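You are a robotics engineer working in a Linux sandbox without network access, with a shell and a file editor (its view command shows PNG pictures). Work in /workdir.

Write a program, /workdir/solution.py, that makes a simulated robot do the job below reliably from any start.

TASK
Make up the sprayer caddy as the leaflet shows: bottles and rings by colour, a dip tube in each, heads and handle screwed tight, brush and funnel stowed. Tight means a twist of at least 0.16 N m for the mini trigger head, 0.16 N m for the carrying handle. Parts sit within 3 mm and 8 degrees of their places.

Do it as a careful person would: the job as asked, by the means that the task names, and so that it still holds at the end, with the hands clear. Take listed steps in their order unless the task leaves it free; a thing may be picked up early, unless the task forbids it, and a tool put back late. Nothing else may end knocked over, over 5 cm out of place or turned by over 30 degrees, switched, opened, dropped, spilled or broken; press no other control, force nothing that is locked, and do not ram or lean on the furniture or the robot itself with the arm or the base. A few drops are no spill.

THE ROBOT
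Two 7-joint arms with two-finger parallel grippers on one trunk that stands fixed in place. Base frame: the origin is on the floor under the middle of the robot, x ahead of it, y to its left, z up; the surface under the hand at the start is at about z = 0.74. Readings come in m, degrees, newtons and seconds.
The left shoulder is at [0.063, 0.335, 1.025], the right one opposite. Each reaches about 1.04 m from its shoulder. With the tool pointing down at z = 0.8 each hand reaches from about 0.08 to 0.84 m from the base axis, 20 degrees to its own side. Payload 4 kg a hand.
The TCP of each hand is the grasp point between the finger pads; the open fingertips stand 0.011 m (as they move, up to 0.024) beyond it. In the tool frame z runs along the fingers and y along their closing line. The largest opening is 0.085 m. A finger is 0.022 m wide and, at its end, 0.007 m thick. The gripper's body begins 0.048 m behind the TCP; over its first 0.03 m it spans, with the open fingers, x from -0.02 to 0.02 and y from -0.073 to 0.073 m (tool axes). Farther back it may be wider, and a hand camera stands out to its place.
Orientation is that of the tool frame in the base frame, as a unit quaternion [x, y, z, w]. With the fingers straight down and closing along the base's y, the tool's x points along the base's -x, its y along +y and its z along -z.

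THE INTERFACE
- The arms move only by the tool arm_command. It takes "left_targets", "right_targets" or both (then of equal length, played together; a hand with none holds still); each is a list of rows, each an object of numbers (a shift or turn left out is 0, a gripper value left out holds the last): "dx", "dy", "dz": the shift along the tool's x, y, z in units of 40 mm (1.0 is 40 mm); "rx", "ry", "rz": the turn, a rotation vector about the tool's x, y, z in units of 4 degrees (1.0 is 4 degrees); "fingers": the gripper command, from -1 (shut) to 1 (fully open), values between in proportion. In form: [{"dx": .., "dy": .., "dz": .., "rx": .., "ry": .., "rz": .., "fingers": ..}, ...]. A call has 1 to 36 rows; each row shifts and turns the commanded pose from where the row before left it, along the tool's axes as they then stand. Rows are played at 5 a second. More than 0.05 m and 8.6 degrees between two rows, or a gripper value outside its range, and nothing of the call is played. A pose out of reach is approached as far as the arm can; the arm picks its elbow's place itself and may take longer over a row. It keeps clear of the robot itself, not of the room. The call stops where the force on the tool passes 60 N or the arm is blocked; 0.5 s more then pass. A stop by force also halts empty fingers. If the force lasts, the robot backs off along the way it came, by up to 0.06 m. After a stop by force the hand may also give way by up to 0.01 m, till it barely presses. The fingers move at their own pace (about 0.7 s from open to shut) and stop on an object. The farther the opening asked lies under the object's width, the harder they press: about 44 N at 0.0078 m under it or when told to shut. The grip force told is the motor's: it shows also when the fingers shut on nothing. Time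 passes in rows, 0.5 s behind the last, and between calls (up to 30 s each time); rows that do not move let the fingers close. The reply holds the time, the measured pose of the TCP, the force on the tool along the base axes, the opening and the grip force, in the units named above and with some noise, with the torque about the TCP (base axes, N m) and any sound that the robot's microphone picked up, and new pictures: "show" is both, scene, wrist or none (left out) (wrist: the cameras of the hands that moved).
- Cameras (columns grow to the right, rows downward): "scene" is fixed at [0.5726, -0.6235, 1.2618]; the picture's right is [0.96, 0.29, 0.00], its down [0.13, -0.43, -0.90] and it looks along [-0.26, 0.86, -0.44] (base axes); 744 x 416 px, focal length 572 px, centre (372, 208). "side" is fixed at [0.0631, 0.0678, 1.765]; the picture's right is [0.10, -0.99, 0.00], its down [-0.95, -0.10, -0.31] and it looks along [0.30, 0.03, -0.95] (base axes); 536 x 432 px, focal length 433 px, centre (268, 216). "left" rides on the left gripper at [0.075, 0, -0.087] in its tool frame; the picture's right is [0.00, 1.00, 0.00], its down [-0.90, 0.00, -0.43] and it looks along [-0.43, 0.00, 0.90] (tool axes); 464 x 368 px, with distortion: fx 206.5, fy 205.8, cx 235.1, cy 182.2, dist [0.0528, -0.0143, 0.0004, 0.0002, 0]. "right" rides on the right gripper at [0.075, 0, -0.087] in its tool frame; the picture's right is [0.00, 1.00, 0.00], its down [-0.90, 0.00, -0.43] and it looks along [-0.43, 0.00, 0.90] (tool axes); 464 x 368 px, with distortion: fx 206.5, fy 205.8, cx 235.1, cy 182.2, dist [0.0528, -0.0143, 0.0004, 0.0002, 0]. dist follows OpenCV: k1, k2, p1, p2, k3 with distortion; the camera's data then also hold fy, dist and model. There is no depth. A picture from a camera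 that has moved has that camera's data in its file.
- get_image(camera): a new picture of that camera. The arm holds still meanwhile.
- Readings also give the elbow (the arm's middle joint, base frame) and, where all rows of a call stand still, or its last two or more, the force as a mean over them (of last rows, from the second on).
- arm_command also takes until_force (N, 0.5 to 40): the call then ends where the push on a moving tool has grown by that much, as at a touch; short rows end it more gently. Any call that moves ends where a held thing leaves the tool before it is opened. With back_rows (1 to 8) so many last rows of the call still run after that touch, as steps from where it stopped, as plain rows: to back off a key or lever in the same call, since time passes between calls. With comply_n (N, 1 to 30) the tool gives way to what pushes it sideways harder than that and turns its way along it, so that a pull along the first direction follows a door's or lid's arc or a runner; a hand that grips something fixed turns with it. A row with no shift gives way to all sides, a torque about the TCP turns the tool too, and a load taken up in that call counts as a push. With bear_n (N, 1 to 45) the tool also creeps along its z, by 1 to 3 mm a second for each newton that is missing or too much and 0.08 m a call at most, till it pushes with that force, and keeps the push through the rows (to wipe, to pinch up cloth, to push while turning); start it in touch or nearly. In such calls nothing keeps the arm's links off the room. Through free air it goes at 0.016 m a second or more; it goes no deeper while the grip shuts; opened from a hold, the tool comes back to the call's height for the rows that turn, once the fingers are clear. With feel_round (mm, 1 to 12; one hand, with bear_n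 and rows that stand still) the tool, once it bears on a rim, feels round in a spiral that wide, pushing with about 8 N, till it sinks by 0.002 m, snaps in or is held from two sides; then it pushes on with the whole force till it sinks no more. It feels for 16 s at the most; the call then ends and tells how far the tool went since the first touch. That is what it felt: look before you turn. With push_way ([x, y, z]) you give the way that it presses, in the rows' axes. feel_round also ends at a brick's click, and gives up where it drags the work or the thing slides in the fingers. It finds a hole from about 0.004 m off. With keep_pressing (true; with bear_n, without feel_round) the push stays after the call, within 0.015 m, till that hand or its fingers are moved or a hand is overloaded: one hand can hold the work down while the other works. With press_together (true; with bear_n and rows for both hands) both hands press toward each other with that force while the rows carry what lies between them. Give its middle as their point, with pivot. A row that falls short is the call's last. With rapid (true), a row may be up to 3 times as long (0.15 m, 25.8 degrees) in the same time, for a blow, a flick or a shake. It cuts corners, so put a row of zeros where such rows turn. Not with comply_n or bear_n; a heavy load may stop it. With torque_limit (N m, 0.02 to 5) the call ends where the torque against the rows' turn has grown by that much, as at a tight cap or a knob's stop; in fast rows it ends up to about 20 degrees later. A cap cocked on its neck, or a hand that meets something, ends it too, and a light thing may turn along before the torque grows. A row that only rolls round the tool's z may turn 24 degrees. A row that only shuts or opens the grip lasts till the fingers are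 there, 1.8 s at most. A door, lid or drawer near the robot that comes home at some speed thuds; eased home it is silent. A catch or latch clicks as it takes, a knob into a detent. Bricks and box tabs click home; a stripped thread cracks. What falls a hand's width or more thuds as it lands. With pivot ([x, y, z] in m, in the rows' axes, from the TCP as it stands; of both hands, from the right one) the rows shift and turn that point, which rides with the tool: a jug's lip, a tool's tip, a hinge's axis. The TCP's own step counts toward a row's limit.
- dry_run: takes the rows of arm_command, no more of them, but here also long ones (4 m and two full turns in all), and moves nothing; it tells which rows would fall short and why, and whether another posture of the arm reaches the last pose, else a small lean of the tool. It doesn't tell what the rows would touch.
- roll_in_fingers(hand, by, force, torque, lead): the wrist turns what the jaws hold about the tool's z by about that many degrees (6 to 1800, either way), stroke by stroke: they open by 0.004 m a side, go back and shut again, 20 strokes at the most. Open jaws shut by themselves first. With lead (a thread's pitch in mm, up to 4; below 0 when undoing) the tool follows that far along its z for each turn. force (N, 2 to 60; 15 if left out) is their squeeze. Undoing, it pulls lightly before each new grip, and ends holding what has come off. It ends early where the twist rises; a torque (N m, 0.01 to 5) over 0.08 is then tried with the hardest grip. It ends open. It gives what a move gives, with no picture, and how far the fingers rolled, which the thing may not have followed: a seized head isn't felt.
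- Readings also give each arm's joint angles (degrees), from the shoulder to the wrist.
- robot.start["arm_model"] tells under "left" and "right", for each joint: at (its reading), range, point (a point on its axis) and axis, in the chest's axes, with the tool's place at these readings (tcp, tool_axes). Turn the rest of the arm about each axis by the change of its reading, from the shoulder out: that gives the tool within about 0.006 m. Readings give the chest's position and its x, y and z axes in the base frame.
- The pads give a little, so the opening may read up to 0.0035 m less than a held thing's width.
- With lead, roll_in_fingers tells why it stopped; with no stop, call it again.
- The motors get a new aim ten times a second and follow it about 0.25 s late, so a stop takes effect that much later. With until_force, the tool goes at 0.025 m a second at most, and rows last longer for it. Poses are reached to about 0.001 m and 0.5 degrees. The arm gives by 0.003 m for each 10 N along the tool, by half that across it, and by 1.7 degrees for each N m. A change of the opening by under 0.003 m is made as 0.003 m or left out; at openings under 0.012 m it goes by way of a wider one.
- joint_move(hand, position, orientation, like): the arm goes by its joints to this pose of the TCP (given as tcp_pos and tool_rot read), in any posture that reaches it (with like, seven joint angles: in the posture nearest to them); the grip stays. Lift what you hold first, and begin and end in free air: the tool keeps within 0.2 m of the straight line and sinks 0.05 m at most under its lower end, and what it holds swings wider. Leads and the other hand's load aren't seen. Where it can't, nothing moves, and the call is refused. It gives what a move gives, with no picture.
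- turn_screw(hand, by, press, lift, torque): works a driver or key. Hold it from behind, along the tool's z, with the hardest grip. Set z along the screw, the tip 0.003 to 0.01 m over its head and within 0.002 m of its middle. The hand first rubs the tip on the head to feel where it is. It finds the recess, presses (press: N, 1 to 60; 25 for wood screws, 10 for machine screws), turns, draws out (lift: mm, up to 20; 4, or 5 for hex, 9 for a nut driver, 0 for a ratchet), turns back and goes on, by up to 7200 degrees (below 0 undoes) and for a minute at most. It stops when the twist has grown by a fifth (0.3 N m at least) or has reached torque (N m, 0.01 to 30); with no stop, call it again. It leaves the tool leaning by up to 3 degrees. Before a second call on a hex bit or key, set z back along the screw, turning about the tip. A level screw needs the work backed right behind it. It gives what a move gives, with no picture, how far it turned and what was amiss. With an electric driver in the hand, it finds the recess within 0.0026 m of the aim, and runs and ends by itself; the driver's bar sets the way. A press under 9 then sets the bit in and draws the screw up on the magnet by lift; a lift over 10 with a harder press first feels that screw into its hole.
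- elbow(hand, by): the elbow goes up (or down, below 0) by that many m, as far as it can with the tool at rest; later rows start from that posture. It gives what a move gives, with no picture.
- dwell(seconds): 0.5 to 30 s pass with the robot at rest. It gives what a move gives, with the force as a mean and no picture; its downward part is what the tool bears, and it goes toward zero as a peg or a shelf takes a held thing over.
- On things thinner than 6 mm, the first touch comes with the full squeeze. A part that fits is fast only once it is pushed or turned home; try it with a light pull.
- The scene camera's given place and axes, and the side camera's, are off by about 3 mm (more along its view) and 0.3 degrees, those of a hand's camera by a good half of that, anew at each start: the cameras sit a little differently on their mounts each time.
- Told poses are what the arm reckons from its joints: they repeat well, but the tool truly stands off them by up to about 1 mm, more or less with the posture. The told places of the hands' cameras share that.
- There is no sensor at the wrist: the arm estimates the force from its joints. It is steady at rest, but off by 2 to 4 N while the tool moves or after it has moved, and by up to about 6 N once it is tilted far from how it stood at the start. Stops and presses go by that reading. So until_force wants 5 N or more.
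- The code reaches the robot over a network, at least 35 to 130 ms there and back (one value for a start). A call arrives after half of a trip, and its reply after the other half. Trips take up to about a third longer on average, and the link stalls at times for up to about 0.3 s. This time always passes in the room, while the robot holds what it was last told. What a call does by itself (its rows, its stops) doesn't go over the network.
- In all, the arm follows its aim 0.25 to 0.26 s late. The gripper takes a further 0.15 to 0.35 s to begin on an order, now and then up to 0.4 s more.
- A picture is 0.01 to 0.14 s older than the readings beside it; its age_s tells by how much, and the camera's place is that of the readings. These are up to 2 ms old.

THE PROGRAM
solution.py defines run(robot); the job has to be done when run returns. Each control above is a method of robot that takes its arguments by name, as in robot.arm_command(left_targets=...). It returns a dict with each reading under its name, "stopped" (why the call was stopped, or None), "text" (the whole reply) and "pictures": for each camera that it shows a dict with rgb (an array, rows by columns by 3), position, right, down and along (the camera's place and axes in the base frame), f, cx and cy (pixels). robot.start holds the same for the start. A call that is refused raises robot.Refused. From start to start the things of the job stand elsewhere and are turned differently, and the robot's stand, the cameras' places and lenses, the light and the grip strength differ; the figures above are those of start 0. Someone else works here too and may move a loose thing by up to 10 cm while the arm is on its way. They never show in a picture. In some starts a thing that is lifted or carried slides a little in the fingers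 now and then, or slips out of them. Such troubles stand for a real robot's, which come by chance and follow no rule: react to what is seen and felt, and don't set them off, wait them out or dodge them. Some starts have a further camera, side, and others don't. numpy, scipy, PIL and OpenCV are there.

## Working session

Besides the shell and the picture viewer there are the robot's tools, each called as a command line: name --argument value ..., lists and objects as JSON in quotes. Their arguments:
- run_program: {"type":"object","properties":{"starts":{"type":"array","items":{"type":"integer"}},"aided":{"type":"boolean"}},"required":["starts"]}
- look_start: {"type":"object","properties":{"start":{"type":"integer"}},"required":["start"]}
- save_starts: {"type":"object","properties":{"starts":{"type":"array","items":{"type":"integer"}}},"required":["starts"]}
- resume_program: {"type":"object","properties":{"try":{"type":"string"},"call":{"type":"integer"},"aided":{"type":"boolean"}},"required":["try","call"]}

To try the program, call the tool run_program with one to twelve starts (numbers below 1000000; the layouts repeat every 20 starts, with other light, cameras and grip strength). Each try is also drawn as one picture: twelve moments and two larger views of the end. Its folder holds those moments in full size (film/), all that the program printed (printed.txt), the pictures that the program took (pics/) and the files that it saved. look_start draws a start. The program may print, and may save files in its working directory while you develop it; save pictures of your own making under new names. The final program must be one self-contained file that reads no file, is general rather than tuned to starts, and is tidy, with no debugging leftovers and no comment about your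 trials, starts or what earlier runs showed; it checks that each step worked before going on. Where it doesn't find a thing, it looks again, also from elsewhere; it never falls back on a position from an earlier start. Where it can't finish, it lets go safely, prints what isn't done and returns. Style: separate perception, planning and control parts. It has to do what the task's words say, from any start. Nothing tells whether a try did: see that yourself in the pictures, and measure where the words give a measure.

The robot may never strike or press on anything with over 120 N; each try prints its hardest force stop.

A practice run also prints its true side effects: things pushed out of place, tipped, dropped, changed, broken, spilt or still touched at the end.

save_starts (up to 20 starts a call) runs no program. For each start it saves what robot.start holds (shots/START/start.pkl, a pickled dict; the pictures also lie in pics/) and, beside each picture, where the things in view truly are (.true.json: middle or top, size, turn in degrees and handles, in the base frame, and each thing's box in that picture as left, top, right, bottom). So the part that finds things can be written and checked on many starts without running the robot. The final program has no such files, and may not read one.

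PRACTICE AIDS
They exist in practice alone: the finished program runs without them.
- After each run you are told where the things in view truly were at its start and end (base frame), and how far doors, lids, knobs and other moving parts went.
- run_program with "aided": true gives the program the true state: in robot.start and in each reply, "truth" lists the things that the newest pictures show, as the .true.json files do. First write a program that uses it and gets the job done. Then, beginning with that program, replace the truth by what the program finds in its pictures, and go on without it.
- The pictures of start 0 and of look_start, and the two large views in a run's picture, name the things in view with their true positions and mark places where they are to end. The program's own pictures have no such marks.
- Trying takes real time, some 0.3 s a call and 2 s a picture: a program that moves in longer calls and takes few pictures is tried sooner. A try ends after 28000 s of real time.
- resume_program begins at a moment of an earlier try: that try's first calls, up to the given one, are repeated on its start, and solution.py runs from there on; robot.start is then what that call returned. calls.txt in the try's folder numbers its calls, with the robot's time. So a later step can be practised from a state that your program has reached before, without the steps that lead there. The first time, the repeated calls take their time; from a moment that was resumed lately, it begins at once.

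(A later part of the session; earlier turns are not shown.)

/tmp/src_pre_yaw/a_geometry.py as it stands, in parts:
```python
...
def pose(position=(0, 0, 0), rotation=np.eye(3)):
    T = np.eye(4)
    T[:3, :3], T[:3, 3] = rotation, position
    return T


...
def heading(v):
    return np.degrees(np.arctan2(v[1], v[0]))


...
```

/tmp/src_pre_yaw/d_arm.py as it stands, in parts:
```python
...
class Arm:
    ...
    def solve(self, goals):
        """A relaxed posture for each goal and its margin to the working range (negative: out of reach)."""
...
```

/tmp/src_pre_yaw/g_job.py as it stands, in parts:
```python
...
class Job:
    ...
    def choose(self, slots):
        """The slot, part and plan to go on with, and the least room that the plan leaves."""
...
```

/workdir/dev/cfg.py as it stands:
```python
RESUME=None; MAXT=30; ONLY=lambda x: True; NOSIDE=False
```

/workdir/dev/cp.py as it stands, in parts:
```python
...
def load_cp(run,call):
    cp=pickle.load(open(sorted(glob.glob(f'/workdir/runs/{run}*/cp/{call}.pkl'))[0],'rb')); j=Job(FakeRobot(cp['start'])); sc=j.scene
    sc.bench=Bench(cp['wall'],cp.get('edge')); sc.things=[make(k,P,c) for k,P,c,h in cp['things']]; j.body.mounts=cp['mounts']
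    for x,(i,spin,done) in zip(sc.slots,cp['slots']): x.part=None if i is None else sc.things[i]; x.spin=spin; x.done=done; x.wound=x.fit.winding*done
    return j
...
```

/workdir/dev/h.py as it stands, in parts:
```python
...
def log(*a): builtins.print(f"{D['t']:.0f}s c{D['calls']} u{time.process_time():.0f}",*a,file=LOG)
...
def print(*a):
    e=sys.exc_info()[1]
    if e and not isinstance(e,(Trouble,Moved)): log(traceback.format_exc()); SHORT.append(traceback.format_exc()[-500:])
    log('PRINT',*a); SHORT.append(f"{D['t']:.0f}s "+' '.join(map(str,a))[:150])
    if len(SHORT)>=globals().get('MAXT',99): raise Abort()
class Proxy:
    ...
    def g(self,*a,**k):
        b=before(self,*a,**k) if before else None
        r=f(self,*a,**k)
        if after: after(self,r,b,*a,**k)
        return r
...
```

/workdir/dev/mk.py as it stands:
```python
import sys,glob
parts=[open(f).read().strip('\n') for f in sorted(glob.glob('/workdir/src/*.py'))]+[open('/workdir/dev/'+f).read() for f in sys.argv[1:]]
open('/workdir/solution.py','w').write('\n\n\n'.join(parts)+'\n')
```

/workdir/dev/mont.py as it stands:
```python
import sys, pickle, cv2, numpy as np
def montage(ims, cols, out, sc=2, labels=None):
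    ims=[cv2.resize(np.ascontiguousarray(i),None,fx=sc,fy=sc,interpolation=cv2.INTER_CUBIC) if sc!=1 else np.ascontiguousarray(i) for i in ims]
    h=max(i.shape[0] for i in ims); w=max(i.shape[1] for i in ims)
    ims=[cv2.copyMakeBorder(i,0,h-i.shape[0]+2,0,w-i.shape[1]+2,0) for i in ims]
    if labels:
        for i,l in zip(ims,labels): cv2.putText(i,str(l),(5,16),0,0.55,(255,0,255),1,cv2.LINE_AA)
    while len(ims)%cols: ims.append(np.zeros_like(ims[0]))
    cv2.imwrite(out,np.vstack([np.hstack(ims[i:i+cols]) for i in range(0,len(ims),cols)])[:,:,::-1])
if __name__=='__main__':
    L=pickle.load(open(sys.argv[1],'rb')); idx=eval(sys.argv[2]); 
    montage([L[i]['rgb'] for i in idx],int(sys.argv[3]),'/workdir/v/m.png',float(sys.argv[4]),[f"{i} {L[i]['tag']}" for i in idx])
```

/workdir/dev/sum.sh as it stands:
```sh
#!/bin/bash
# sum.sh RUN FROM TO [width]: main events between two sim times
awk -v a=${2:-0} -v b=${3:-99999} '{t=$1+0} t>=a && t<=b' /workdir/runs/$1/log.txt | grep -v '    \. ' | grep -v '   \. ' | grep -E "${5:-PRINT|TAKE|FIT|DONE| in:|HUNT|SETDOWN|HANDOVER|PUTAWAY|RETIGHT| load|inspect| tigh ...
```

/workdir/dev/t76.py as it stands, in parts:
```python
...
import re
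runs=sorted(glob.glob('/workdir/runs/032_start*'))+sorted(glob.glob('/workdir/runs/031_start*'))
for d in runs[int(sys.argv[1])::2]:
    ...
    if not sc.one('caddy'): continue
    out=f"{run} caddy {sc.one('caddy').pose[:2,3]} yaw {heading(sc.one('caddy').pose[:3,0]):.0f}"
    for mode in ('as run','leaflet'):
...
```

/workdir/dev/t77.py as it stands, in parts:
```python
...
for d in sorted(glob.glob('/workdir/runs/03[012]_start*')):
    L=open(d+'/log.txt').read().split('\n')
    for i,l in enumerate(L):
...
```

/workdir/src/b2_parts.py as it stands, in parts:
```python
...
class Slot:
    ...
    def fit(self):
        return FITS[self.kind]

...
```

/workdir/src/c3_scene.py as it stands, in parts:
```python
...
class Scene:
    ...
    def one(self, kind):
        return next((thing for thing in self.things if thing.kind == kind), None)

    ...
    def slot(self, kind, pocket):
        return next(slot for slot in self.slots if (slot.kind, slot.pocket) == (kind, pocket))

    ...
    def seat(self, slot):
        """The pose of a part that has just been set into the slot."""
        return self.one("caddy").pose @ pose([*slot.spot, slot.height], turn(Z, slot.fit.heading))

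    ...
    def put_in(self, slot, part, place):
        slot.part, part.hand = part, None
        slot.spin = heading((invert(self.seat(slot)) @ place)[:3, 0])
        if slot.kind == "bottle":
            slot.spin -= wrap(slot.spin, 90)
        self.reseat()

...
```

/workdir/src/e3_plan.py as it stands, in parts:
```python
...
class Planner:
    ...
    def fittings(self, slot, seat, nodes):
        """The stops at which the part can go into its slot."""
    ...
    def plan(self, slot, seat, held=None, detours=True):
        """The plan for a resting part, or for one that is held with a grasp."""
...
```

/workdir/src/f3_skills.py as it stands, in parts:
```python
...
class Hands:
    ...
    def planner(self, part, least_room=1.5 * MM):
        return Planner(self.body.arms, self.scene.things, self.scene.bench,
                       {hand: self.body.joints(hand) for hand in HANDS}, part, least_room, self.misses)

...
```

```bash
cd /workdir && python3 dev/mk.py >/dev/null && cat dev/dv.py | head -20 && cat > dev/t78.py <<'E'
from cp import *
import re,time
runs=sorted(glob.glob('/workdir/runs/032_start*'))+sorted(glob.glob('/workdir/runs/031_start*'))
for d in runs[int(sys.argv[1])::2]:
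    L=open(d+'/log.txt').read().split('\n'); run=d.split('/')[-1]
    k=[i for i,l in enumerate(L) if 'DONE tube' in l]
    if len(k)<4: continue
    call=int(L[k[-1]+1].split()[-1]); j=load_cp(run,call); sc=j.scene
    if not sc.one('caddy'): continue
    out=f"{run} caddy {sc.one('caddy').pose[:2,3]} yaw {heading(sc.one('caddy').pose[:3,0]):.0f}"
    for kind in ('head','head','head','head','handle'):
        slots=[s for s in sc.slots if s.kind==kind and not s.done]
        try: plan,slot,part,room=j.choose(slots)
        except Exception as e: out+=f'\n  {kind} {e}'; break
        p=j.hands.planner(part); ends=p.fittings(slot,sc.seat(slot),p.nodes)
        e=plan.step if isinstance(plan.step,Stop) and plan.step.in_slot else (ends.get((plan.step.taker,next(g for h,g in ends if np.allclose(g.tool,plan.step.grasp.tool)))) if isinstance(plan.step,Meeting) and any(np.allclose(g.tool,plan.step.grasp.tool) for h,g in ends) else None)
        q=e and j.body.arms[e.hand].solve(e.tool)[0][0].round()
        out+=f"\n   {slot.name:28s} cost {plan.cost:.2f} {type(plan.step).__name__} {e and e.hand} q7 {q if q is None else q[6]} | "+' '.join(f"{h[0]}:{s.cost:.2f}/{j.body.arms[h].solve(s.tool)[0][0][6]:.0f}" for (h,g),s in ends.items())
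        slot.wound=slot.fit.winding; sc.put_in(slot,part,sc.seat(slot)); slot.done=True
    print(out,flush=True)
E
cd dev && (timeout 560 python3 t78.py 0 > /tmp/a0.txt 2>&1 & timeout 560 python3 t78.py 1 > /tmp/a1.txt 2>&1; wait); cat /tmp/a0.txt /tmp/a1.txt
```

```text
"""development helpers for perception"""
import os; os.environ["OMP_NUM_THREADS"]=os.environ["OPENBLAS_NUM_THREADS"]="1"
import sys,pickle,glob,time,os
sys.path.insert(0,'/workdir/dev')
for f in [f[9:] for f in sorted(glob.glob('/workdir/src/*.py'))]: exec(compile(open('/workdir/'+f).read(),'/workdir/'+f,'exec'))
from mont import montage
np.set_printoptions(precision=3,suppress=True,linewidth=170)
def load(r):
    if isinstance(r,int): r=f"01{6+r//10}_start{r}/"[:-1]; return pickle.load(open(f"/workdir/runs/{r}/log.pkl","rb"))
    return pickle.load(open(sorted(glob.glob(f"/workdir/runs/{r}*/log.pkl"))[0],"rb"))
def mkview(p,mount=None):
    st=p['state']; tools={h:pose(st[h+'_tcp_pos'],Rotation.from_quat(st[h+'_tool_rot']).as_matrix()) for h in('left','right')}
    return View(p,np.eye(4) if mount is None else mount,p['cam'] if p['cam'] in tools else None,tools,{h:st[h+'_opening'] for h in tools})
def overlay(view,things,others=(),sc=3,around=None,half=None,size=None):
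    im=cv2.resize(view.rgb,None,fx=sc,fy=sc,interpolation=cv2.INTER_CUBIC); allp=[]
    for t in things:
        _,px,_,_,_=visible_edges(view,t,list(things)+list(others),step=1.5); allp.append(px)
        for u in px: cv2.circle(im,tuple(np.round(((u+.5)*sc-.5)*16).astype(int)),10,(255,0,255),-1,cv2.LINE_AA,4)
    if around is not None:
        c,d=view.project(np.array(around)); r=half*view.focal[0]/d*sc; c=(c+.5)*sc-.5; k=size/(2*r)
032_start45 caddy [0.54  0.086] yaw -91
   head at the green pocket     cost 1.95 Meeting left q7 -123.0 | l:0.01/-123 l:0.19/57 r:0.08/48 r:0.26/-132
   head at the yellow pocket    cost 2.06 Meeting left q7 -113.0 | l:0.02/-113 l:0.20/67 r:0.12/42 r:0.30/-138
   head at the red pocket       cost 1.75 Meeting left q7 -118.0 | l:0.01/-118 l:0.19/62 r:0.08/54 r:0.26/-126
   head at the blue pocket      cost 4.86 Stop None q7 None | l:0.02/-109 l:0.20/71
   handle                       cost 1.62 Meeting right q7 48.0 | l:0.01/-116 l:0.01/-116 r:0.08/48 r:0.08/48
032_start47 caddy [0.564 0.143] yaw -110
   head at the green pocket     cost 1.70 Meeting left q7 -96.0 | l:0.03/-96 l:0.21/84 r:0.10/25 r:0.37/-155
   head at the yellow pocket    cost 1.79 Meeting left q7 -85.0 | l:0.05/-85 l:0.23/95
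   head at the red pocket       cost 1.85 Meeting left q7 -95.0 | l:0.03/-95 l:0.21/85 r:0.10/33 r:0.28/-147
   head at the blue pocket      cost 0.22 Stop left q7 -86.0 | l:0.04/-86 l:0.22/94
   handle                       cost 4.37 Stop None q7 None | l:0.04/-91 l:0.04/-91
032_start49 caddy [0.475 0.099] yaw -90
   head at the green pocket     cost 2.07 Meeting right q7 44.0 | l:0.00/-128 l:0.18/52 r:0.09/44 r:0.27/-136
   head at the yellow pocket    cost 1.68 Meeting left q7 -117.0 | l:0.01/-117 l:0.19/63 r:0.15/38 r:0.33/-142
   head at the red pocket       cost 1.71 Meeting left q7 -121.0 | l:0.01/-121 l:0.19/59 r:0.08/51 r:0.26/-129
   head at the blue pocket      cost 1.83 Meeting left q7 -111.0 | l:0.02/-111 l:0.20/69 r:0.14/44 r:0.32/-136
   handle                       cost 1.72 Meeting right q7 44.0 | l:0.01/-119 l:0.01/-119 r:0.09/44 r:0.09/44
032_start51 caddy [0.568 0.109] yaw -89
   head at the green pocket     cost 1.82 Meeting left q7 -121.0 | l:0.01/-121 l:0.19/59 r:0.08/50 r:0.26/-130
   head at the yellow pocket    cost 1.79 Meeting left q7 -111.0 | l:0.02/-111 l:0.20/69 r:0.16/44 r:0.34/-136
   head at the red pocket       cost 2.14 Meeting left q7 -116.0 | l:0.01/-116 l:0.19/64 r:0.13/56 r:0.31/-124
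   head at the blue pocket      cost 0.11 Stop left q7 -107.0 | l:0.02/-107 l:0.20/73
   handle                       cost 1.79 Meeting right q7 50.0 | l:0.02/-114 l:0.02/-114 r:0.26/50 r:0.26/50
032_start53 caddy [0.534 0.059] yaw 92
   head at the green pocket     cost 1.93 Meeting left q7 -115.0 | l:0.01/-115 l:0.19/65 r:0.18/52 r:0.36/-128
   head at the yellow pocket    cost 2.05 Meeting left q7 -124.0 | l:0.01/-124 l:0.19/56 r:0.07/60 r:0.25/-120
   head at the red pocket       cost 0.16 Stop right q7 47.0 | l:0.01/-120 l:0.19/60 r:0.08/47 r:0.26/-133
   head at the blue pocket      cost 4.65 Stop None q7 None | l:0.00/-129 l:0.18/51 r:0.08/54 r:0.26/-126
   handle                       cost 1.46 Meeting right q7 53.0 | l:0.01/-122 l:0.01/-122 r:0.08/53 r:0.08/53
031_start34 caddy [0.551 0.107] yaw -85
   head at the green pocket     cost 2.10 Meeting left q7 -127.0 | l:0.00/-127 l:0.18/53 r:0.08/55 r:0.26/-125
   head at the yellow pocket    cost 1.84 Meeting left q7 -117.0 | l:0.01/-117 l:0.19/63 r:0.14/47 r:0.32/-133
   head at the red pocket       cost 1.76 Meeting right q7 59.0 | l:0.01/-121 l:0.19/59 r:0.07/59 r:0.25/-121
   head at the blue pocket      cost 0.11 Stop left q7 -112.0 | l:0.02/-112 l:0.20/68
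   handle                       cost 1.65 Meeting right q7 53.0 | l:0.01/-119 l:0.01/-119 r:0.08/53 r:0.08/53
031_start37 caddy [0.595 0.103] yaw -93
   head at the green pocket     cost 1.85 Meeting right q7 49.0 | l:0.01/-117 l:0.19/63 r:0.08/49 r:0.26/-131
   head at the yellow pocket    cost 2.28 Meeting left q7 -107.0 | l:0.02/-107 l:0.20/73 r:0.36/43 r:0.54/-137
   head at the red pocket       cost 0.12 Stop left q7 -113.0 | l:0.02/-113 l:0.20/67
   head at the blue pocket      cost 1.65 Meeting left q7 -104.0 | l:0.03/-104 l:0.21/76
   handle                       cost 2.41 Stop None q7 None | l:0.02/-110 l:0.02/-110
031_start39 caddy [0.516 0.191] yaw -88
   head at the green pocket     cost 0.18 Stop left q7 -116.0 | l:0.01/-116 l:0.19/64 r:0.13/43 r:0.31/-137
   head at the yellow pocket    cost 0.19 Stop left q7 -104.0 | l:0.03/-104 l:0.21/76
   head at the red pocket       cost 0.17 Stop left q7 -112.0 | l:0.02/-112 l:0.20/68 r:0.67/-131
   head at the blue pocket      cost 1.87 Meeting left q7 -101.0 | l:0.03/-101 l:0.21/79
   handle                       cost 2.62 Stop None q7 None | l:0.02/-108 l:0.02/-108
031_start41 caddy [0.537 0.204] yaw -66
   head at the green pocket     cost 0.17 Stop left q7 -137.0 | l:0.01/-137 l:0.17/43 r:0.10/69 r:0.28/-111
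   head at the yellow pocket    cost 2.28 Meeting left q7 -128.0 | l:0.00/-128 l:0.18/52
   head at the red pocket       cost 0.15 Stop left q7 -130.0 | l:0.00/-130 l:0.18/50
   head at the blue pocket      cost 0.16 Stop left q7 -121.0 | l:0.01/-121 l:0.19/59
   handle                       cost 2.47 Stop None q7 None | l:0.00/-129 l:0.00/-129
031_start43 caddy [0.526 0.15 ] yaw -90
   head at the green pocket     cost 1.75 Meeting left q7 -119.0 | l:0.01/-119 l:0.19/61 r:0.09/44 r:0.27/-136
   head at the yellow pocket    cost 0.19 Stop left q7 -107.0 | l:0.02/-107 l:0.20/73 r:0.23/38 r:0.41/-142
   head at the red pocket       cost 0.18 Stop left q7 -114.0 | l:0.02/-114 l:0.20/66 r:0.08/50 r:0.26/-130
   head at the blue pocket      cost 2.00 Meeting left q7 -104.0 | l:0.03/-104 l:0.21/76
   handle                       cost 2.10 Meeting right q7 44.0 | l:0.02/-111 l:0.02/-111 r:0.26/44 r:0.26/44
032_start46 caddy [0.475 0.101] yaw -90
   head at the green pocket     cost 1.99 Meeting left q7 -127.0 | l:0.00/-127 l:0.18/53 r:0.09/44 r:0.27/-136
   head at the yellow pocket    cost 1.82 Meeting left q7 -116.0 | l:0.01/-116 l:0.19/64 r:0.15/37 r:0.33/-143
   head at the red pocket       cost 0.17 Stop left q7 -121.0 | l:0.01/-121 l:0.19/59 r:0.08/51 r:0.26/-129
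   head at the blue pocket      cost 1.76 Meeting left q7 -111.0 | l:0.02/-111 l:0.20/69 r:0.14/44 r:0.32/-136
   handle                       cost 1.69 Meeting right q7 44.0 | l:0.01/-119 l:0.01/-119 r:0.09/44 r:0.09/44
032_start48 caddy [0.55  0.097] yaw -149
   head at the green pocket     cost 2.27 Meeting left q7 -58.0 | l:0.07/-58 l:0.25/122 r:0.15/-15 r:0.41/165
   head at the yellow pocket    cost 2.05 Meeting left q7 -49.0 | l:0.08/-49 l:0.26/131
   head at the red pocket       cost 0.15 Stop left q7 -64.0 | l:0.07/-64 l:0.25/116 r:0.14/-6
   head at the blue pocket      cost 1.70 Meeting left q7 -55.0 | l:0.07/-55 l:0.25/125 r:0.50/-5
   handle                       cost 1.60 Meeting right q7 -10.0 | l:0.07/-57 l:0.07/-57 r:0.14/-10 r:0.14/-10
032_start50 caddy [0.575 0.1  ] yaw -90
   head at the green pocket     cost 1.82 Meeting left q7 -121.0 | l:0.01/-121 l:0.19/59 r:0.08/51 r:0.26/-129
   head at the yellow pocket    cost 1.45 Meeting left q7 -111.0 | l:0.02/-111 l:0.20/69 r:0.14/44 r:0.32/-136
   head at the red pocket       cost 0.12 Stop left q7 -116.0 | l:0.01/-116 l:0.19/64 r:0.15/56 r:0.32/-124
   head at the blue pocket      cost 4.90 Stop None q7 None | l:0.02/-108 l:0.20/72
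   handle                       cost 1.74 Meeting right q7 50.0 | l:0.02/-114 l:0.02/-114 r:0.26/50 r:0.26/50
032_start52 caddy [0.501 0.089] yaw -96
   head at the green pocket     cost 1.93 Meeting left q7 -120.0 | l:0.01/-120 l:0.19/60 r:0.09/40 r:0.27/-140
   head at the yellow pocket    cost 2.04 Meeting left q7 -108.0 | l:0.02/-108 l:0.20/72 r:0.14/34 r:0.32/-146
   head at the red pocket       cost 0.11 Stop left q7 -115.0 | l:0.02/-115 l:0.20/65 r:0.08/47 r:0.26/-133
   head at the blue pocket      cost 4.81 Stop None q7 None | l:0.02/-105 l:0.20/75 r:0.14/41 r:0.33/-139
   handle                       cost 1.69 Meeting right q7 40.0 | l:0.02/-112 l:0.02/-112 r:0.09/40 r:0.09/40
032_start56 caddy [0.565 0.218] yaw -74
   head at the green pocket     cost 0.15 Stop right q7 60.0 | l:0.00/-126 l:0.18/54 r:0.14/60 r:0.32/-120
   head at the yellow pocket    cost 1.77 Meeting left q7 -116.0 | l:0.01/-116 l:0.19/64
   head at the red pocket       cost 1.78 Meeting left q7 -121.0 | l:0.01/-121 l:0.19/60
   head at the blue pocket      cost 2.46 Meeting left q7 -111.0 | l:0.02/-111 l:0.20/69
   handle                       cost 3.34 Stop None q7 None | l:0.01/-119 l:0.01/-119
031_start35 caddy [0.475 0.103] yaw -90
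   head at the green pocket     cost 2.02 Meeting left q7 -127.0 | l:0.00/-127 l:0.18/53 r:0.09/44 r:0.27/-136
   head at the yellow pocket    cost 1.67 Meeting left q7 -116.0 | l:0.01/-116 l:0.19/64 r:0.15/37 r:0.33/-143
   head at the red pocket       cost 2.21 Meeting left q7 -121.0 | l:0.01/-121 l:0.19/59 r:0.08/51 r:0.26/-129
   head at the blue pocket      cost 1.79 Meeting left q7 -111.0 | l:0.02/-111 l:0.20/69 r:0.15/44 r:0.33/-136
   handle                       cost 1.88 Meeting right q7 44.0 | l:0.01/-119 l:0.01/-119 r:0.09/44 r:0.09/44
031_start38 caddy [0.517 0.122] yaw -87
  head no way to take and fit the head at the green pocket
031_start40 caddy [0.435 0.19 ] yaw -93
   head at the green pocket     cost 1.65 Meeting left q7 -117.0 | l:0.01/-117 l:0.19/63 r:0.14/32 r:0.32/-148
   head at the yellow pocket    cost 0.18 Stop left q7 -102.0 | l:0.03/-102 l:0.21/78 r:0.30/27 r:0.51/-153
   head at the red pocket       cost 0.17 Stop left q7 -112.0 | l:0.02/-112 l:0.20/68 r:0.12/39 r:0.30/-141
   head at the blue pocket      cost 1.75 Meeting left q7 -99.0 | l:0.03/-99 l:0.21/81
   handle                       cost 1.78 Meeting right q7 33.0 | l:0.02/-107 l:0.02/-107 r:0.21/33 r:0.21/33
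031_start42 caddy [0.564 0.141] yaw -79
   head at the green pocket     cost 1.64 Meeting left q7 -129.0 | l:0.00/-129 l:0.18/51 r:0.07/59 r:0.25/-121
   head at the yellow pocket    cost 0.19 Stop left q7 -119.0 | l:0.01/-119 l:0.19/61 r:0.19/52 r:0.37/-128
   head at the red pocket       cost 0.18 Stop left q7 -123.0 | l:0.01/-123 l:0.19/57
   head at the blue pocket      cost 0.19 Stop left q7 -114.0 | l:0.02/-114 l:0.20/66
   handle                       cost 2.93 Stop None q7 None | l:0.01/-121 l:0.01/-121
```

```bash
cd /workdir && grep -n "search head\|HUNT\|DONE tube\|DONE head" runs/031_start38/log.txt | cut -c1-150 | head -30; python3 dev/mk.py cfg.py h.py
```

```text
47:68s c40 u26 search head m0.20 s0.60 False [ 0.4784 -0.1104  0.7493] tilt 80  ov15
440:464s c306 u51 DONE tube at the green pocket
485:505s c334 u55 DONE tube at the yellow pocket
531:548s c362 u58 DONE tube at the red pocket
585:608s c401 u63 DONE tube at the blue pocket
606:637s c428 u67 search head m0.05 s0.67 True [ 0.3469 -0.0531  0.7559] tilt 93  ov113
607:637s c428 u71 search head m0.18 s0.68 True [ 0.43   -0.1139  0.76  ] tilt 88  ov114
608:637s c428 u74 search head m-0.20 s0.58 True [ 0.647  -0.1145  0.7551] tilt 96  ov115
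609:637s c428 u77 search head m-0.01 s0.67 True [ 0.4916 -0.1177  0.7551] tilt 83  ov116
610:637s c428 u77 HUNT head None 0
746:807s c508 u84 DONE head at the green pocket
901:977s c601 u89 DONE head at the yellow pocket
1060:1143s c693 u95 DONE head at the red pocket
```

run_program --starts '[57,58,59,60]'

```text
start 57: the program ran to its end; ended at 1718 s after 991 calls; force stops 0; side effects: none; picture: runs/033_start57/film.png
truly, at the start (base frame, m): sprayer caddy middle [0.593, 0.102, 0.765], turned -93.0 degrees; blue square bottle middle [0.446, 0.276, 0.79], turned 31.0 degrees; blue neck ring middle [0.403, 0.107, 0.744], turned 141.0 degrees; dip tube middle [0.659, -0.192, 0.799], turned 87.0 degrees; red square bottle middle [0.527, 0.255, 0.79], turned 32.0 degrees; red neck ring middle [0.416, 0.356, 0.744], turned -164.0 degrees; dip tube middle [0.624, -0.19, 0.799], turned 87.0 degrees; yellow square bottle middle [0.625, 0.246, 0.79], turned -160.0 degrees; yellow neck ring middle [0.37, 0.027, 0.744], turned 130.0 degrees; dip tube middle [0.588, -0.189, 0.799], turned 87.0 degrees; green square bottle middle [0.7, 0.31, 0.79], turned 19.0 degrees; green neck ring middle [0.442, 0.201, 0.744], turned -51.0 degrees; dip tube middle [0.552, -0.187, 0.799], turned 87.0 degrees; neck brush middle [0.512, -0.185, 0.798], turned 87.0 degrees; mini funnel middle [0.462, -0.182, 0.78], turned 87.0 degrees; mini trigger head middle [0.712, -0.099, 0.752], turned -96.0 degrees
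truly, at the end (base frame, m): sprayer caddy middle [0.596, 0.103, 0.765], turned -96.0 degrees; blue square bottle middle [0.651, 0.147, 0.796], turned -8.0 degrees; blue neck ring middle [0.651, 0.146, 0.828], turned 164.0 degrees; dip tube middle [0.651, 0.147, 0.812], turned 112.0 degrees; red square bottle middle [0.64, 0.048, 0.796], turned -8.0 degrees; red neck ring middle [0.641, 0.048, 0.828], turned 147.0 degrees; dip tube middle [0.641, 0.048, 0.812], turned 91.0 degrees; yellow square bottle middle [0.552, 0.158, 0.796], turned 172.0 degrees; yellow neck ring middle [0.551, 0.158, 0.828], turned 157.0 degrees; dip tube middle [0.552, 0.158, 0.812], turned 66.0 degrees; green square bottle middle [0.541, 0.058, 0.796], turned -8.0 degrees; green neck ring middle [0.541, 0.059, 0.828], turned -67.0 degrees; dip tube middle [0.541, 0.058, 0.812], turned 38.0 degrees; neck brush middle [0.662, 0.096, 0.796], turned 127.0 degrees; mini funnel middle [0.532, 0.11, 0.778], turned 8.0 degrees; mini trigger head middle [0.646, 0.056, 0.858], turned -122.0 degrees
1718s The caddy is made up. 
sim 1718 cpu 152 real 3137 calls 991 mem 190

start 58: the program ran to its end; ended at 1660 s after 982 calls; force stops 0; side effects: none; picture: runs/033_start58/film.png
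truly, at the start (base frame, m): sprayer caddy middle [0.516, 0.123, 0.765], turned -87.0 degrees; blue square bottle middle [0.341, 0.342, 0.79], turned 18.0 degrees; blue neck ring middle [0.354, 0.092, 0.744], turned 114.0 degrees; dip tube middle [0.562, -0.196, 0.799], turned 93.0 degrees; red square bottle middle [0.365, 0.273, 0.79], turned -85.0 degrees; red neck ring middle [0.277, 0.26, 0.744], turned 92.0 degrees; dip tube middle [0.526, -0.198, 0.799], turned 93.0 degrees; yellow square bottle middle [0.561, 0.273, 0.79], turned -79.0 degrees; yellow neck ring middle [0.279, 0.092, 0.744], turned 36.0 degrees; dip tube middle [0.49, -0.199, 0.799], turned 93.0 degrees; green square bottle middle [0.486, 0.29, 0.79], turned 16.0 degrees; green neck ring middle [0.33, 0.173, 0.744], turned 82.0 degrees; dip tube middle [0.454, -0.201, 0.799], turned 93.0 degrees; neck brush middle [0.414, -0.203, 0.798], turned 93.0 degrees; mini funnel middle [0.364, -0.206, 0.78], turned 93.0 degrees; mini trigger head middle [0.647, -0.114, 0.752], turned -29.0 degrees
truly, at the end (base frame, m): sprayer caddy middle [0.518, 0.124, 0.765], turned -89.0 degrees; blue square bottle middle [0.567, 0.175, 0.796], turned -1.0 degrees; blue neck ring middle [0.568, 0.175, 0.828], turned 145.0 degrees; dip tube middle [0.568, 0.174, 0.812], turned 69.0 degrees; red square bottle middle [0.569, 0.075, 0.796], turned -92.0 degrees; red neck ring middle [0.57, 0.076, 0.828], turned 58.0 degrees; dip tube middle [0.569, 0.075, 0.812], turned 106.0 degrees; yellow square bottle middle [0.467, 0.173, 0.796], turned -91.0 degrees; yellow neck ring middle [0.468, 0.173, 0.828], turned 12.0 degrees; dip tube middle [0.468, 0.173, 0.812], turned 88.0 degrees; green square bottle middle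 [0.469, 0.073, 0.796], turned -2.0 degrees; green neck ring middle [0.468, 0.073, 0.828], turned -7.0 degrees; dip tube middle [0.469, 0.073, 0.812], turned 75.0 degrees; neck brush middle [0.584, 0.126, 0.796], turned 143.0 degrees; mini funnel middle [0.454, 0.123, 0.778], turned 155.0 degrees; mini trigger head middle [0.568, 0.085, 0.859], turned -86.0 degrees
305s Trouble: the ring at the green pocket does not go in.
312s Trouble: the green ring has tipped in the fingers.
1660s The caddy is made up. 
sim 1660 cpu 132 real 3116 calls 982 mem 196

start 59: the program ran to its end; ended at 1526 s after 903 calls; force stops 0; side effects: none; picture: runs/033_start59/film.png
truly, at the start (base frame, m): sprayer caddy middle [0.518, 0.192, 0.765], turned -89.0 degrees; blue square bottle middle [0.375, 0.45, 0.79], turned 41.0 degrees; blue neck ring middle [0.344, 0.144, 0.744], turned 23.0 degrees; dip tube middle [0.634, -0.077, 0.799], turned 94.0 degrees; red square bottle middle [0.438, 0.355, 0.79], turned -94.0 degrees; red neck ring middle [0.374, 0.297, 0.744], turned 131.0 degrees; dip tube middle [0.598, -0.08, 0.799], turned 94.0 degrees; yellow square bottle middle [0.611, 0.366, 0.79], turned -72.0 degrees; yellow neck ring middle [0.277, 0.088, 0.744], turned 51.0 degrees; dip tube middle [0.562, -0.083, 0.799], turned 94.0 degrees; green square bottle middle [0.454, 0.433, 0.79], turned 124.0 degrees; green neck ring middle [0.362, 0.215, 0.744], turned 12.0 degrees; dip tube middle [0.526, -0.085, 0.799], turned 94.0 degrees; neck brush middle [0.486, -0.088, 0.798], turned 94.0 degrees; mini funnel middle [0.405, -0.056, 0.753], turned -88.0 degrees; mini trigger head middle [0.67, 0.034, 0.752], turned -82.0 degrees
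truly, at the end (base frame, m): sprayer caddy middle [0.519, 0.191, 0.765], turned -89.0 degrees; blue square bottle middle [0.568, 0.242, 0.796], turned -2.0 degrees; blue neck ring middle [0.568, 0.242, 0.828], turned 40.0 degrees; dip tube middle [0.568, 0.242, 0.812], turned 114.0 degrees; red square bottle middle [0.57, 0.142, 0.796], turned -91.0 degrees; red neck ring middle [0.569, 0.143, 0.828], turned 105.0 degrees; dip tube middle [0.57, 0.142, 0.812], turned 120.0 degrees; yellow square bottle middle [0.468, 0.241, 0.796], turned -92.0 degrees; yellow neck ring middle [0.468, 0.24, 0.828], turned 88.0 degrees; dip tube middle [0.468, 0.24, 0.812], turned 103.0 degrees; green square bottle middle [0.47, 0.141, 0.796], turned 88.0 degrees; green neck ring middle [0.47, 0.141, 0.828], turned -6.0 degrees; dip tube middle [0.469, 0.141, 0.812], turned 104.0 degrees; neck brush middle [0.585, 0.192, 0.796], turned 132.0 degrees; mini funnel middle [0.455, 0.191, 0.778], turned -155.0 degrees; mini trigger head middle [0.568, 0.252, 0.859], turned -88.0 degrees
1526s The caddy is made up. 
sim 1526 cpu 121 real 2962 calls 903 mem 188

start 60: the program ran to its end; ended at 1681 s after 983 calls; force stops 0; side effects: none; picture: runs/033_start60/film.png
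truly, at the start (base frame, m): sprayer caddy middle [0.434, 0.188, 0.765], turned -93.0 degrees; blue square bottle middle [0.281, 0.458, 0.79], turned 3.0 degrees; blue neck ring middle [0.299, 0.25, 0.744], turned 65.0 degrees; dip tube middle [0.505, -0.152, 0.799], turned 85.0 degrees; red square bottle middle [0.335, 0.344, 0.79], turned -74.0 degrees; red neck ring middle [0.246, 0.369, 0.744], turned 121.0 degrees; dip tube middle [0.469, -0.149, 0.799], turned 85.0 degrees; yellow square bottle middle [0.456, 0.36, 0.79], turned -153.0 degrees; yellow neck ring middle [0.251, 0.103, 0.744], turned 88.0 degrees; dip tube middle [0.433, -0.146, 0.799], turned 85.0 degrees; green square bottle middle [0.358, 0.409, 0.79], turned 90.0 degrees; green neck ring middle [0.249, 0.161, 0.744], turned 91.0 degrees; dip tube middle [0.397, -0.143, 0.799], turned 85.0 degrees; neck brush middle [0.357, -0.14, 0.798], turned 85.0 degrees; mini funnel middle [0.307, -0.136, 0.78], turned 85.0 degrees; mini trigger head middle [0.484, 0.002, 0.758], turned 165.0 degrees
truly, at the end (base frame, m): sprayer caddy middle [0.436, 0.188, 0.765], turned -94.0 degrees; blue square bottle middle [0.49, 0.234, 0.796], turned -7.0 degrees; blue neck ring middle [0.49, 0.235, 0.828], turned 69.0 degrees; dip tube middle [0.49, 0.235, 0.812], turned 107.0 degrees; red square bottle middle [0.482, 0.134, 0.796], turned -97.0 degrees; red neck ring middle [0.483, 0.135, 0.828], turned 86.0 degrees; dip tube middle [0.482, 0.134, 0.812], turned 108.0 degrees; yellow square bottle middle [0.39, 0.241, 0.796], turned 173.0 degrees; yellow neck ring middle [0.391, 0.241, 0.828], turned 83.0 degrees; dip tube middle [0.39, 0.241, 0.812], turned 102.0 degrees; green square bottle middle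 [0.383, 0.141, 0.796], turned -4.0 degrees; green neck ring middle [0.383, 0.142, 0.828], turned 80.0 degrees; dip tube middle [0.383, 0.142, 0.812], turned 93.0 degrees; neck brush middle [0.64, -0.056, 0.79], turned 136.0 degrees; mini funnel middle [0.373, 0.193, 0.778], turned 90.0 degrees; mini trigger head middle [0.388, 0.15, 0.858], turned -119.0 degrees
752s Trouble: the head at the green pocket does not go in.
1579s Trouble: no free route for the right hand.
1588s Trouble: no free route for the right hand.
1600s Trouble: no free route for the right hand.
1612s Trouble: no free route for the right hand.
1623s Trouble: no free route for the right hand.
1634s Trouble: no free route for the right hand.
1645s Trouble: no free route for the right hand.
1655s Trouble: no free route for the right hand.
1681s Not done: brush. 
sim 1681 cpu 176 real 3229 calls 983 mem 191
```

```bash
cd /workdir; for s in 57 58 59 60; do echo == $s; grep -E "FIT head|FIT handle| in: head| THREAD| tight |CAUGHT|inspect h" runs/033_start$s/log.txt | cut -c1-150; done
```

```text
== 57
654s c436 u70 FIT head at the green pocket left tilt 0 w18 at [0.5406 0.0547 0.8959] cost 0.01 open 0.032 rise 0.025
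673s c446 u72  in: head True calls 2 d[-0.5 -0.   0.4] r[ 0.   0.1 -0.3] seat [0.541  0.0543 0.842 ]
684s c449 u72  THREAD True sunk 2.5 wound 250
744s c476 u73  tight head from 110 turned 717 spin 2
750s c481 u74  inspect head at the green pocket True m-0.24 s0.78 d[-0.4  0.5  0.2] r[ 0.4 -0.3 -0. ]  v107 ov121
805s c513 u76 FIT head at the yellow pocket left tilt 1 w18 at [0.5469 0.1535 0.896 ] cost 0.02 open 0.032 rise 0.025
853s c549 u81  in: head True calls 20 d[0.5 0.6 0.6] r[ 0.1  0.2 -0.2] seat [0.5464 0.1537 0.842 ]
864s c552 u81  THREAD True sunk 2.6 wound 250
924s c579 u82  tight head from 110 turned 721 spin -1
930s c584 u84  inspect head at the yellow pocket True m0.08 s0.75 d[0.1 0.3 0.9] r[ 1.  -0.8 -0. ]  v122 ov138
985s c617 u87 FIT head at the red pocket left tilt 1 w18 at [0.642  0.0489 0.8959] cost 0.02 open 0.032 rise 0.025
1006s c630 u90  in: head True calls 5 d[-0.2  0.2  0.5] r[-0.1  0.1 -0.1] seat [0.6416 0.0496 0.842 ]
1017s c633 u90  THREAD True sunk 2.6 wound 249
1086s c668 u91  tight head from 110 turned 749 spin -30
1092s c673 u93  inspect head at the red pocket True m-0.00 s0.78 d[-0.   0.3  0.1] r[ 0.2 -0.7 -0. ]  v133 ov149
1113s c688 u94 FIT head at the blue pocket left tilt 0 w18 at [0.6493 0.1486 0.8953] cost 0.03 open 0.032 rise 0.025
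1143s c705 u97  in: head True calls 8 d[-0.1 -0.5  0.7] r[0.2 0.2 0.3] seat [0.648  0.1487 0.842 ]
1154s c708 u97  THREAD True sunk 2.4 wound 250
1216s c736 u97  tight head from 110 turned 721 spin -1
1221s c741 u99  inspect head at the blue pocket True m0.07 s0.76 d[-0.3  0.4  0.3] r[ 0.3 -0.2 -0. ]  v140 ov157
1288s c780 u104 FIT handle left tilt 1 w16 at [0.596  0.1034 0.936 ] cost 0.02 open 0.030 rise 0.020
1420s c837 u108  tight handle from -0 turned 1084 spin -4
1426s c842 u110  inspect handle True m0.33 s0.81 d[-0.7 -2.1  1.8] r[-0.2 -0.1  0. ]  v154 ov172
== 58
746s c493 u77 FIT head at the green pocket left tilt 1 w18 at [0.4667 0.0707 0.8947] cost 0.00 open 0.032 rise 0.025
766s c503 u79  in: head True calls 2 d[0.  0.4 0.6] r[ 0.2 -0.   0.1] seat [0.4671 0.0699 0.842 ]
778s c506 u79  THREAD True sunk 2.6 wound 250
847s c539 u80  tight head from 110 turned 741 spin -21
852s c544 u82  inspect head at the green pocket True m-0.33 s0.71 d[ 0.2 -0.2  1.1] r[ 0.6 -0.7 -0. ]  v119 ov132
905s c577 u84 FIT head at the yellow pocket left tilt 1 w18 at [0.4647 0.1702 0.8956] cost 0.02 open 0.032 rise 0.025
924s c587 u86  in: head True calls 2 d[-0.2 -0.2  0.2] r[ 0.  -0.   0.1] seat [0.4648 0.1703 0.842 ]
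934s c590 u86  THREAD True sunk 2.7 wound 240
1003s c624 u87  tight head from 120 turned 749 spin -29
1009s c629 u88  inspect head at the yellow pocket True m0.03 s0.76 d[ 0.  -0.2  1.2] r[ 0.9 -0.6 -0. ]  v130 ov143
1068s c664 u91 FIT head at the red pocket left tilt 1 w18 at [0.5694 0.0753 0.8955] cost 0.01 open 0.032 rise 0.025
1094s c682 u96  in: head True calls 2 d[ 0.2 -0.7  0.7] r[ 0.  -0.   0.1] seat [0.5692 0.0754 0.842 ]
1105s c685 u96  THREAD True sunk 2.7 wound 250
1169s c713 u97  tight head from 110 turned 721 spin -1
1175s c718 u99  inspect head at the red pocket True m-0.42 s0.61 d[-0.1 -0.   0.1] r[-2.  -0.3  0. ]  v146 ov161
1271s c776 u107 FIT head at the blue pocket left tilt 0 w18 at [0.568  0.1761 0.8951] cost 0.02 open 0.032 rise 0.025
1290s c786 u109  in: head True calls 2 d[ 0.3 -0.6  0.9] r[0.  0.1 0.1] seat [0.567  0.1745 0.842 ]
1301s c789 u109  THREAD True sunk 3.8 wound 250
1368s c821 u110  tight head from 110 turned 741 spin -21
1373s c826 u112  inspect head at the blue pocket True m-0.03 s0.73 d[-0.   0.4 -0.6] r[-2.1  0.6  0. ]  v162 ov176
1426s c858 u115 FIT handle right tilt 1 w16 at [0.5195 0.1229 0.9388] cost 0.10 open 0.030 rise 0.020
1547s c909 u119  tight handle from 0 turned 1081 spin -0
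1552s c914 u121  inspect handle True m0.28 s0.76 d[-0.4 -1.9  2.1] r[-0.3  0.1 -0. ]  v172 ov186
== 59
637s c423 u71 FIT head at the green pocket left tilt 0 w18 at [0.4658 0.1409 0.8951] cost 0.01 open 0.032 rise 0.025
670s c442 u73  in: head True calls 11 d[-0.6 -0.  -0.5] r[-0.3  0.5 -0. ] seat [0.4695 0.1419 0.842 ]
681s c445 u73  THREAD True sunk 2.5 wound 250
746s c473 u74  tight head from 111 turned 721 spin -1
752s c478 u76  inspect head at the green pocket True m-0.47 s0.69 d[ 0.6 -0.  -0.7] r[-4.6 -0.3  0. ]  v103 ov118
772s c493 u77 FIT head at the yellow pocket left tilt 1 w18 at [0.4649 0.2392 0.8958] cost 0.03 open 0.032 rise 0.025
796s c505 u80  in: head True calls 2 d[-0.2  0.3  0. ] r[-0.   0.1  0.1] seat [0.4665 0.2408 0.842 ]
806s c508 u80  THREAD True sunk 2.5 wound 250
866s c536 u81  tight head from 110 turned 721 spin -1
872s c541 u82  inspect head at the yellow pocket True m0.01 s0.69 d[0.8 0.  0.5] r[ 0.7 -0.5 -0. ]  v110 ov126
894s c556 u83 FIT head at the red pocket left tilt 0 w18 at [0.5669 0.142  0.8957] cost 0.02 open 0.032 rise 0.025
914s c566 u86  in: head True calls 2 d[0.2 0.3 3.9] r[-0.1 -0.   0.1] seat [0.5697 0.1441 0.842 ]
925s c569 u86  THREAD True sunk 7.2 wound 250
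993s c603 u87  tight head from 110 turned 745 spin -25
999s c608 u89  inspect head at the red pocket True m-0.04 s0.79 d[ 0.4  0.5 -0.2] r[0.8 0.  0. ]  v117 ov134
1051s c640 u91 FIT head at the blue pocket left tilt 1 w18 at [0.565  0.2428 0.8971] cost 0.03 open 0.032 rise 0.025
1097s c674 u93  in: head True calls 26 d[-0.1 -1.8  0.1] r[-0.   0.  -0.1] seat [0.5669 0.2435 0.842 ]
1107s c677 u93  THREAD True sunk 2.9 wound 250
1172s c705 u94  tight head from 110 turned 720 spin -0
1178s c710 u96  inspect head at the blue pocket True m-0.00 s0.63 d[0.5 0.2 0.8] r[ 1.1 -0.6 -0. ]  v128 ov145
1247s c755 u100 FIT handle left tilt 1 w16 at [0.5175 0.1909 0.9366] cost 0.02 open 0.030 rise 0.020
1378s c812 u103  tight handle from -0 turned 1075 spin 5
1384s c817 u105  inspect handle True m0.28 s0.74 d[-0.2 -1.9  1.3] r[-0.4  0.3 -0. ]  v143 ov161
== 60
687s c440 u76 FIT head at the green pocket left tilt 2 w18 at [0.3826 0.1438 0.8983] cost 0.02 open 0.032 rise 0.025
751s c494 u79  CAUGHT False
751s c494 u79  in: head False calls 42 d[ 0.5 -0.3 29.1] r[-0.2 -0.4 -0. ] seat [0.3835 0.14   0.842 ]
754s c497 u79 FIT head at the green pocket left tilt 1 w18 at [0.3815 0.1421 0.8958] cost 0.31 open 0.032 rise 0.025
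784s c522 u80  in: head True calls 17 d[-1.2 -1.1  0.1] r[ 0.1  0.3 -0.1] seat [0.3831 0.1403 0.842 ]
794s c525 u80  THREAD True sunk 2.4 wound 249
865s c560 u81  tight head from 111 turned 749 spin -29
870s c565 u83  inspect head at the green pocket True m-0.11 s0.71 d[ 0.5 -0.4 -0. ] r[ 0.2  0.7 -0. ]  v115 ov131
932s c603 u87 FIT head at the yellow pocket left tilt 1 w18 at [0.3883 0.2402 0.8954] cost 0.03 open 0.032 rise 0.025
954s c619 u89  in: head True calls 8 d[-0.3 -0.4  0.2] r[ 0.   0.1 -0.1] seat [0.3877 0.2386 0.842 ]
965s c622 u89  THREAD True sunk 2.1 wound 250
1034s c657 u90  tight head from 110 turned 749 spin -30
1040s c662 u92  inspect head at the yellow pocket True m-0.10 s0.66 d[ 0.8 -0.3 -0.5] r[-0.9  0.3  0. ]  v128 ov144
1063s c677 u93 FIT head at the red pocket left tilt 0 w18 at [0.4841 0.1343 0.8954] cost 0.02 open 0.032 rise 0.025
1084s c687 u96  in: head True calls 2 d[-0.3 -0.2  0.5] r[0.1 0.  0.2] seat [0.4823 0.1339 0.842 ]
1100s c690 u96  THREAD True sunk 2.7 wound 250
1160s c718 u97  tight head from 110 turned 721 spin -0
1166s c723 u99  inspect head at the red pocket True m-0.51 s0.61 d[ 0.1 -0.2 -0.5] r[-3.9  0.3 -0. ]  v135 ov152
1188s c738 u99 FIT head at the blue pocket left tilt 1 w18 at [0.4915 0.2338 0.8961] cost 0.03 open 0.032 rise 0.025
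1213s c752 u102  in: head True calls 5 d[0.  1.  0.5] r[-0.1  0.1 -0.2] seat [0.4896 0.2332 0.842 ]
1223s c755 u102  THREAD True sunk 3.1 wound 240
1292s c789 u103  tight head from 120 turned 749 spin -29
1298s c794 u105  inspect head at the blue pocket True m-0.26 s0.61 d[ 0.1  0.3 -1.3] r[-3.8  2.5 -0. ]  v142 ov160
1357s c829 u108 FIT handle right tilt 1 w16 at [0.4381 0.1852 0.9371] cost 0.21 open 0.030 rise 0.020
1486s c885 u112  tight handle from -180 turned 1080 spin 180
1492s c890 u114  inspect handle True m0.30 s0.72 d[-1.  -1.   0.6] r[0.2 0.4 0. ]  v155 ov174
```

```bash
cd /workdir && bash dev/sum.sh 033_start60 1500 1700 200 | head -40; awk '$1+0>=1560 && $1+0<=1590' runs/033_start60/log.txt | cut -c1-200 | head -40
```

```text
1524s c904 u116  load funnel m-0.05 s0.70 d[-0.6  0.3 -0. ] r[ 0.2 -0.5  0. ] [ -0.2 -19.4  80.6]  v158  px0.8 ov177
1524s c904 u116 FIT funnel left tilt 0 w5 at [0.3542 0.1827 0.8365] cost 0.33 open 0.019 rise 0.025
1538s c914 u117  load funnel m0.27 s0.64 d[-0.6  0.6  0. ] r[ 0.3 -0.5  0. ] [ -0.2 -19.1  80.7]  v159  px0.6 ov179
1544s c916 u119  in: funnel True calls 2 d[ 0.2  0.6 -0.5] r[-0.1  0.1 -0.1] seat [0.3734 0.1927 0.756 ]
1550s c921 u119  inspect funnel True m0.18 s0.79 d[-0.1 -0.2  1.3] r[-0.4  0.  -0.1]  v162 ov182
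1550s c921 u119 DONE funnel
1550s c921 u122 TAKE brush right tilt 0 w15 at [ 0.3593 -0.14    0.8525] cost 0.03 open 0.029 rise 0.032 0.0015
1574s c935 u122  load brush m-0.48 s0.71 d[ 0.1 -0.1  0.1] r[0.1 0.1 0. ] [  0.3  -0.1 104.3]  v165  px0.1 ov185
1574s c935 u123 FIT brush right tilt 0 w15 at [0.5029 0.1822 0.8623] cost 0.38 open 0.029 rise 0.023
1579s c939 u128 PRINT Trouble: no free route for the right hand.
1586s c941 u128 FIT brush right tilt 0 w15 at [0.5009 0.1827 0.8623] cost 0.66 open 0.029 rise 0.023
1588s c944 u133 PRINT Trouble: no free route for the right hand.
1595s c946 u136 FIT brush right tilt 0 w15 at [0.5008 0.1825 0.8623] cost 1.56 open 0.029 rise 0.023
1600s c949 u141 PRINT Trouble: no free route for the right hand.
1607s c951 u144 FIT brush right tilt 0 w15 at [0.5009 0.1826 0.8623] cost 3.06 open 0.029 rise 0.023
1612s c954 u149 PRINT Trouble: no free route for the right hand.
1619s c956 u152 FIT brush right tilt 0 w15 at [0.501  0.1828 0.8623] cost 5.16 open 0.029 rise 0.023
1623s c959 u157 PRINT Trouble: no free route for the right hand.
1630s c961 u159 FIT brush right tilt 0 w15 at [0.5009 0.1826 0.8623] cost 7.86 open 0.029 rise 0.023
1634s c964 u163 PRINT Trouble: no free route for the right hand.
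1641s c966 u166 FIT brush right tilt 0 w15 at [0.501  0.1826 0.8623] cost 11.16 open 0.029 rise 0.023
1645s c969 u170 PRINT Trouble: no free route for the right hand.
1651s c971 u172 FIT brush right tilt 0 w15 at [0.5008 0.1828 0.8623] cost 15.06 open 0.029 rise 0.023
1655s c974 u176 PRINT Trouble: no free route for the right hand.
1661s c976 u176 PUTAWAY brush
1681s c983 u176 PRINT Not done: brush.
1562s c924 u122    . joint r 0  [ 0.2849 -0.1315  0.9178] F [-0.5, 0.2, 0.7] Mz 0.07 w 0.03 0.1 q [ 39  10  -2 123   0  47 -48]
1563s c925 u122    . arm_c r 2  [ 0.2849 -0.1314  0.9176] F [-0.5, 0.2, 0.6] Mz 0.07 w 0.03 0.0 q [ 39  10  -2 123   0  47 -48]
1563s c926 u122  recheck rack True m0.34 s0.84 d[-1.1 -0.2  0. ] r[-0.   0.   0.4]  v163 
1563s c926 u122  recheck brush True m0.01 s0.66 d[-1.   0.6  0. ] r[ 0.   0.  -0.1]  v163 ov183
1564s c927 u122    . arm_c r 2  [ 0.3585 -0.1395  0.8974] F [-1.1, 0.5, -1.4] Mz 0.17 w 0.03 0.1 q [ 33  18   0 116   0  46 -39]
1565s c928 u122    . arm_c r 2  [ 0.3582 -0.1397  0.8976] F [-1.9, 0.5, -0.8] Mz 0.17 w 0.03 0.0 q [ 33  18   0 116   0  46 -39]
1565s c929 u122  recheck rack True m0.46 s0.88 d[-0.7  0.1  0. ] r[ 0. -0.  0.]  v164 
1565s c929 u122  recheck brush True m-0.05 s0.74 d[ 0.2 -0.2  0. ] r[-0.  -0.  -2.2]  v164 ov184
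1566s c930 u122    . arm_c r 1 {'until_force': 12.0} [ 0.3582 -0.1398  0.8976] F [-0.9, 0.6, -0.6] Mz 0.08 w 0.03 0.1 q [ 33  18   1 116   0  46 -41]
1569s c931 u122    . arm_c r 10 {'until_force': 7.0} [ 0.3582 -0.1396  0.8519] F [-1.0, 0.7, 0.4] Mz 0.11 w 0.03 0.1 q [ 33  23   1 120   0  37 -41]
1570s c932 u122    . arm_c r 1  [ 0.3583 -0.1395  0.8522] F [-1.0, 0.6, 0.7] Mz 0.11 w 0.0147 24.0 q [ 33  23   1 120   0  37 -41]
1573s c933 u122    . arm_c r 7 {'until_force': 12.0} [ 0.3584 -0.1393  0.9048] F [-2.1, 0.2, -0.5] Mz 0.09 w 0.0147 24.0 q [ 33  17   1 116   0  47 -41]
1574s c934 u122    . arm_c r 2  [ 0.3584 -0.1393  0.9046] F [-2.0, 0.1, -0.5] Mz 0.09 w 0.0147 24.1 q [ 33  17   1 116   0  47 -41]
1574s c935 u122  load brush m-0.48 s0.71 d[ 0.1 -0.1  0.1] r[0.1 0.1 0. ] [  0.3  -0.1 104.3]  v165  px0.1 ov185
1574s c935 u123 FIT brush right tilt 0 w15 at [0.5029 0.1822 0.8623] cost 0.38 open 0.029 rise 0.023
1576s c936 u123    . arm_c r 3  [ 0.3581 -0.1394  0.9753] F [-1.8, 1.5, -1.7] Mz 0.03 w 0.0147 24.4 q [ 33  11   1 108   0  61 -41]
1578s c937 u123    . arm_c r 7  [0.4455 0.1336 0.974 ] F [-1.4, -1.1, -1.5] Mz 0.12 w 0.0147 24.1 q [ 46  45 -11  54   8  82 -14]
1578s c937 u123     . off [-0.4  0.2 -1.3]
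1579s c938 u123    . arm_c r 2  [0.4457 0.1328 0.9743] F [-1.2, -1.1, -1.4] Mz 0.13 w 0.0147 24.5 q [ 46  45 -11  54   8  82 -14]
1579s c939 u123  recheck caddy True m-0.16 s0.69 d[-2.  0.  0.] r[-0.   0.   0.4]  v166 
1579s c939 u123  aim [0.501  0.1827 0.746 ] d[0. 0. 0.] r[0. 0. 0.] ov186
1579s c939 u128 PRINT Trouble: no free route for the right hand.
1585s c940 u128    . arm_c l 2  [0.5593 0.3444 1.4202] F [-1.1, -3.9, 0.3] Mz 0.26 w 0.0187 0.0 q [12  0 15 57 -3 74  3]
1586s c941 u128    . arm_c r 2  [0.4457 0.1328 0.9742] F [-1.2, -1.1, -1.4] Mz 0.12 w 0.0147 23.6 q [ 46  45 -11  54   8  82 -14]
1586s c941 u128 FIT brush right tilt 0 w15 at [0.5009 0.1827 0.8623] cost 0.66 open 0.029 rise 0.023
1587s c942 u128    . arm_c r 1  [0.4447 0.1331 0.9754] F [-1.0, 1.1, -2.0] Mz 0.04 w 0.0147 23.9 q [ 46  45 -11  54   8  83 -14]
1588s c943 u128    . arm_c r 2  [0.4448 0.1331 0.9752] F [-1.0, 1.1, -2.0] Mz 0.05 w 0.0147 24.5 q [ 46  45 -11  54   8  83 -14]
1588s c944 u128  recheck caddy True m-0.11 s0.68 d[-0.2 -0.1  0. ] r[-0. -0. -0.]  v167 
1588s c944 u128  aim [0.5009 0.1826 0.746 ] d[0. 0. 0.] r[0. 0. 0.] ov187
1588s c944 u133 PRINT Trouble: no free route for the right hand.
```

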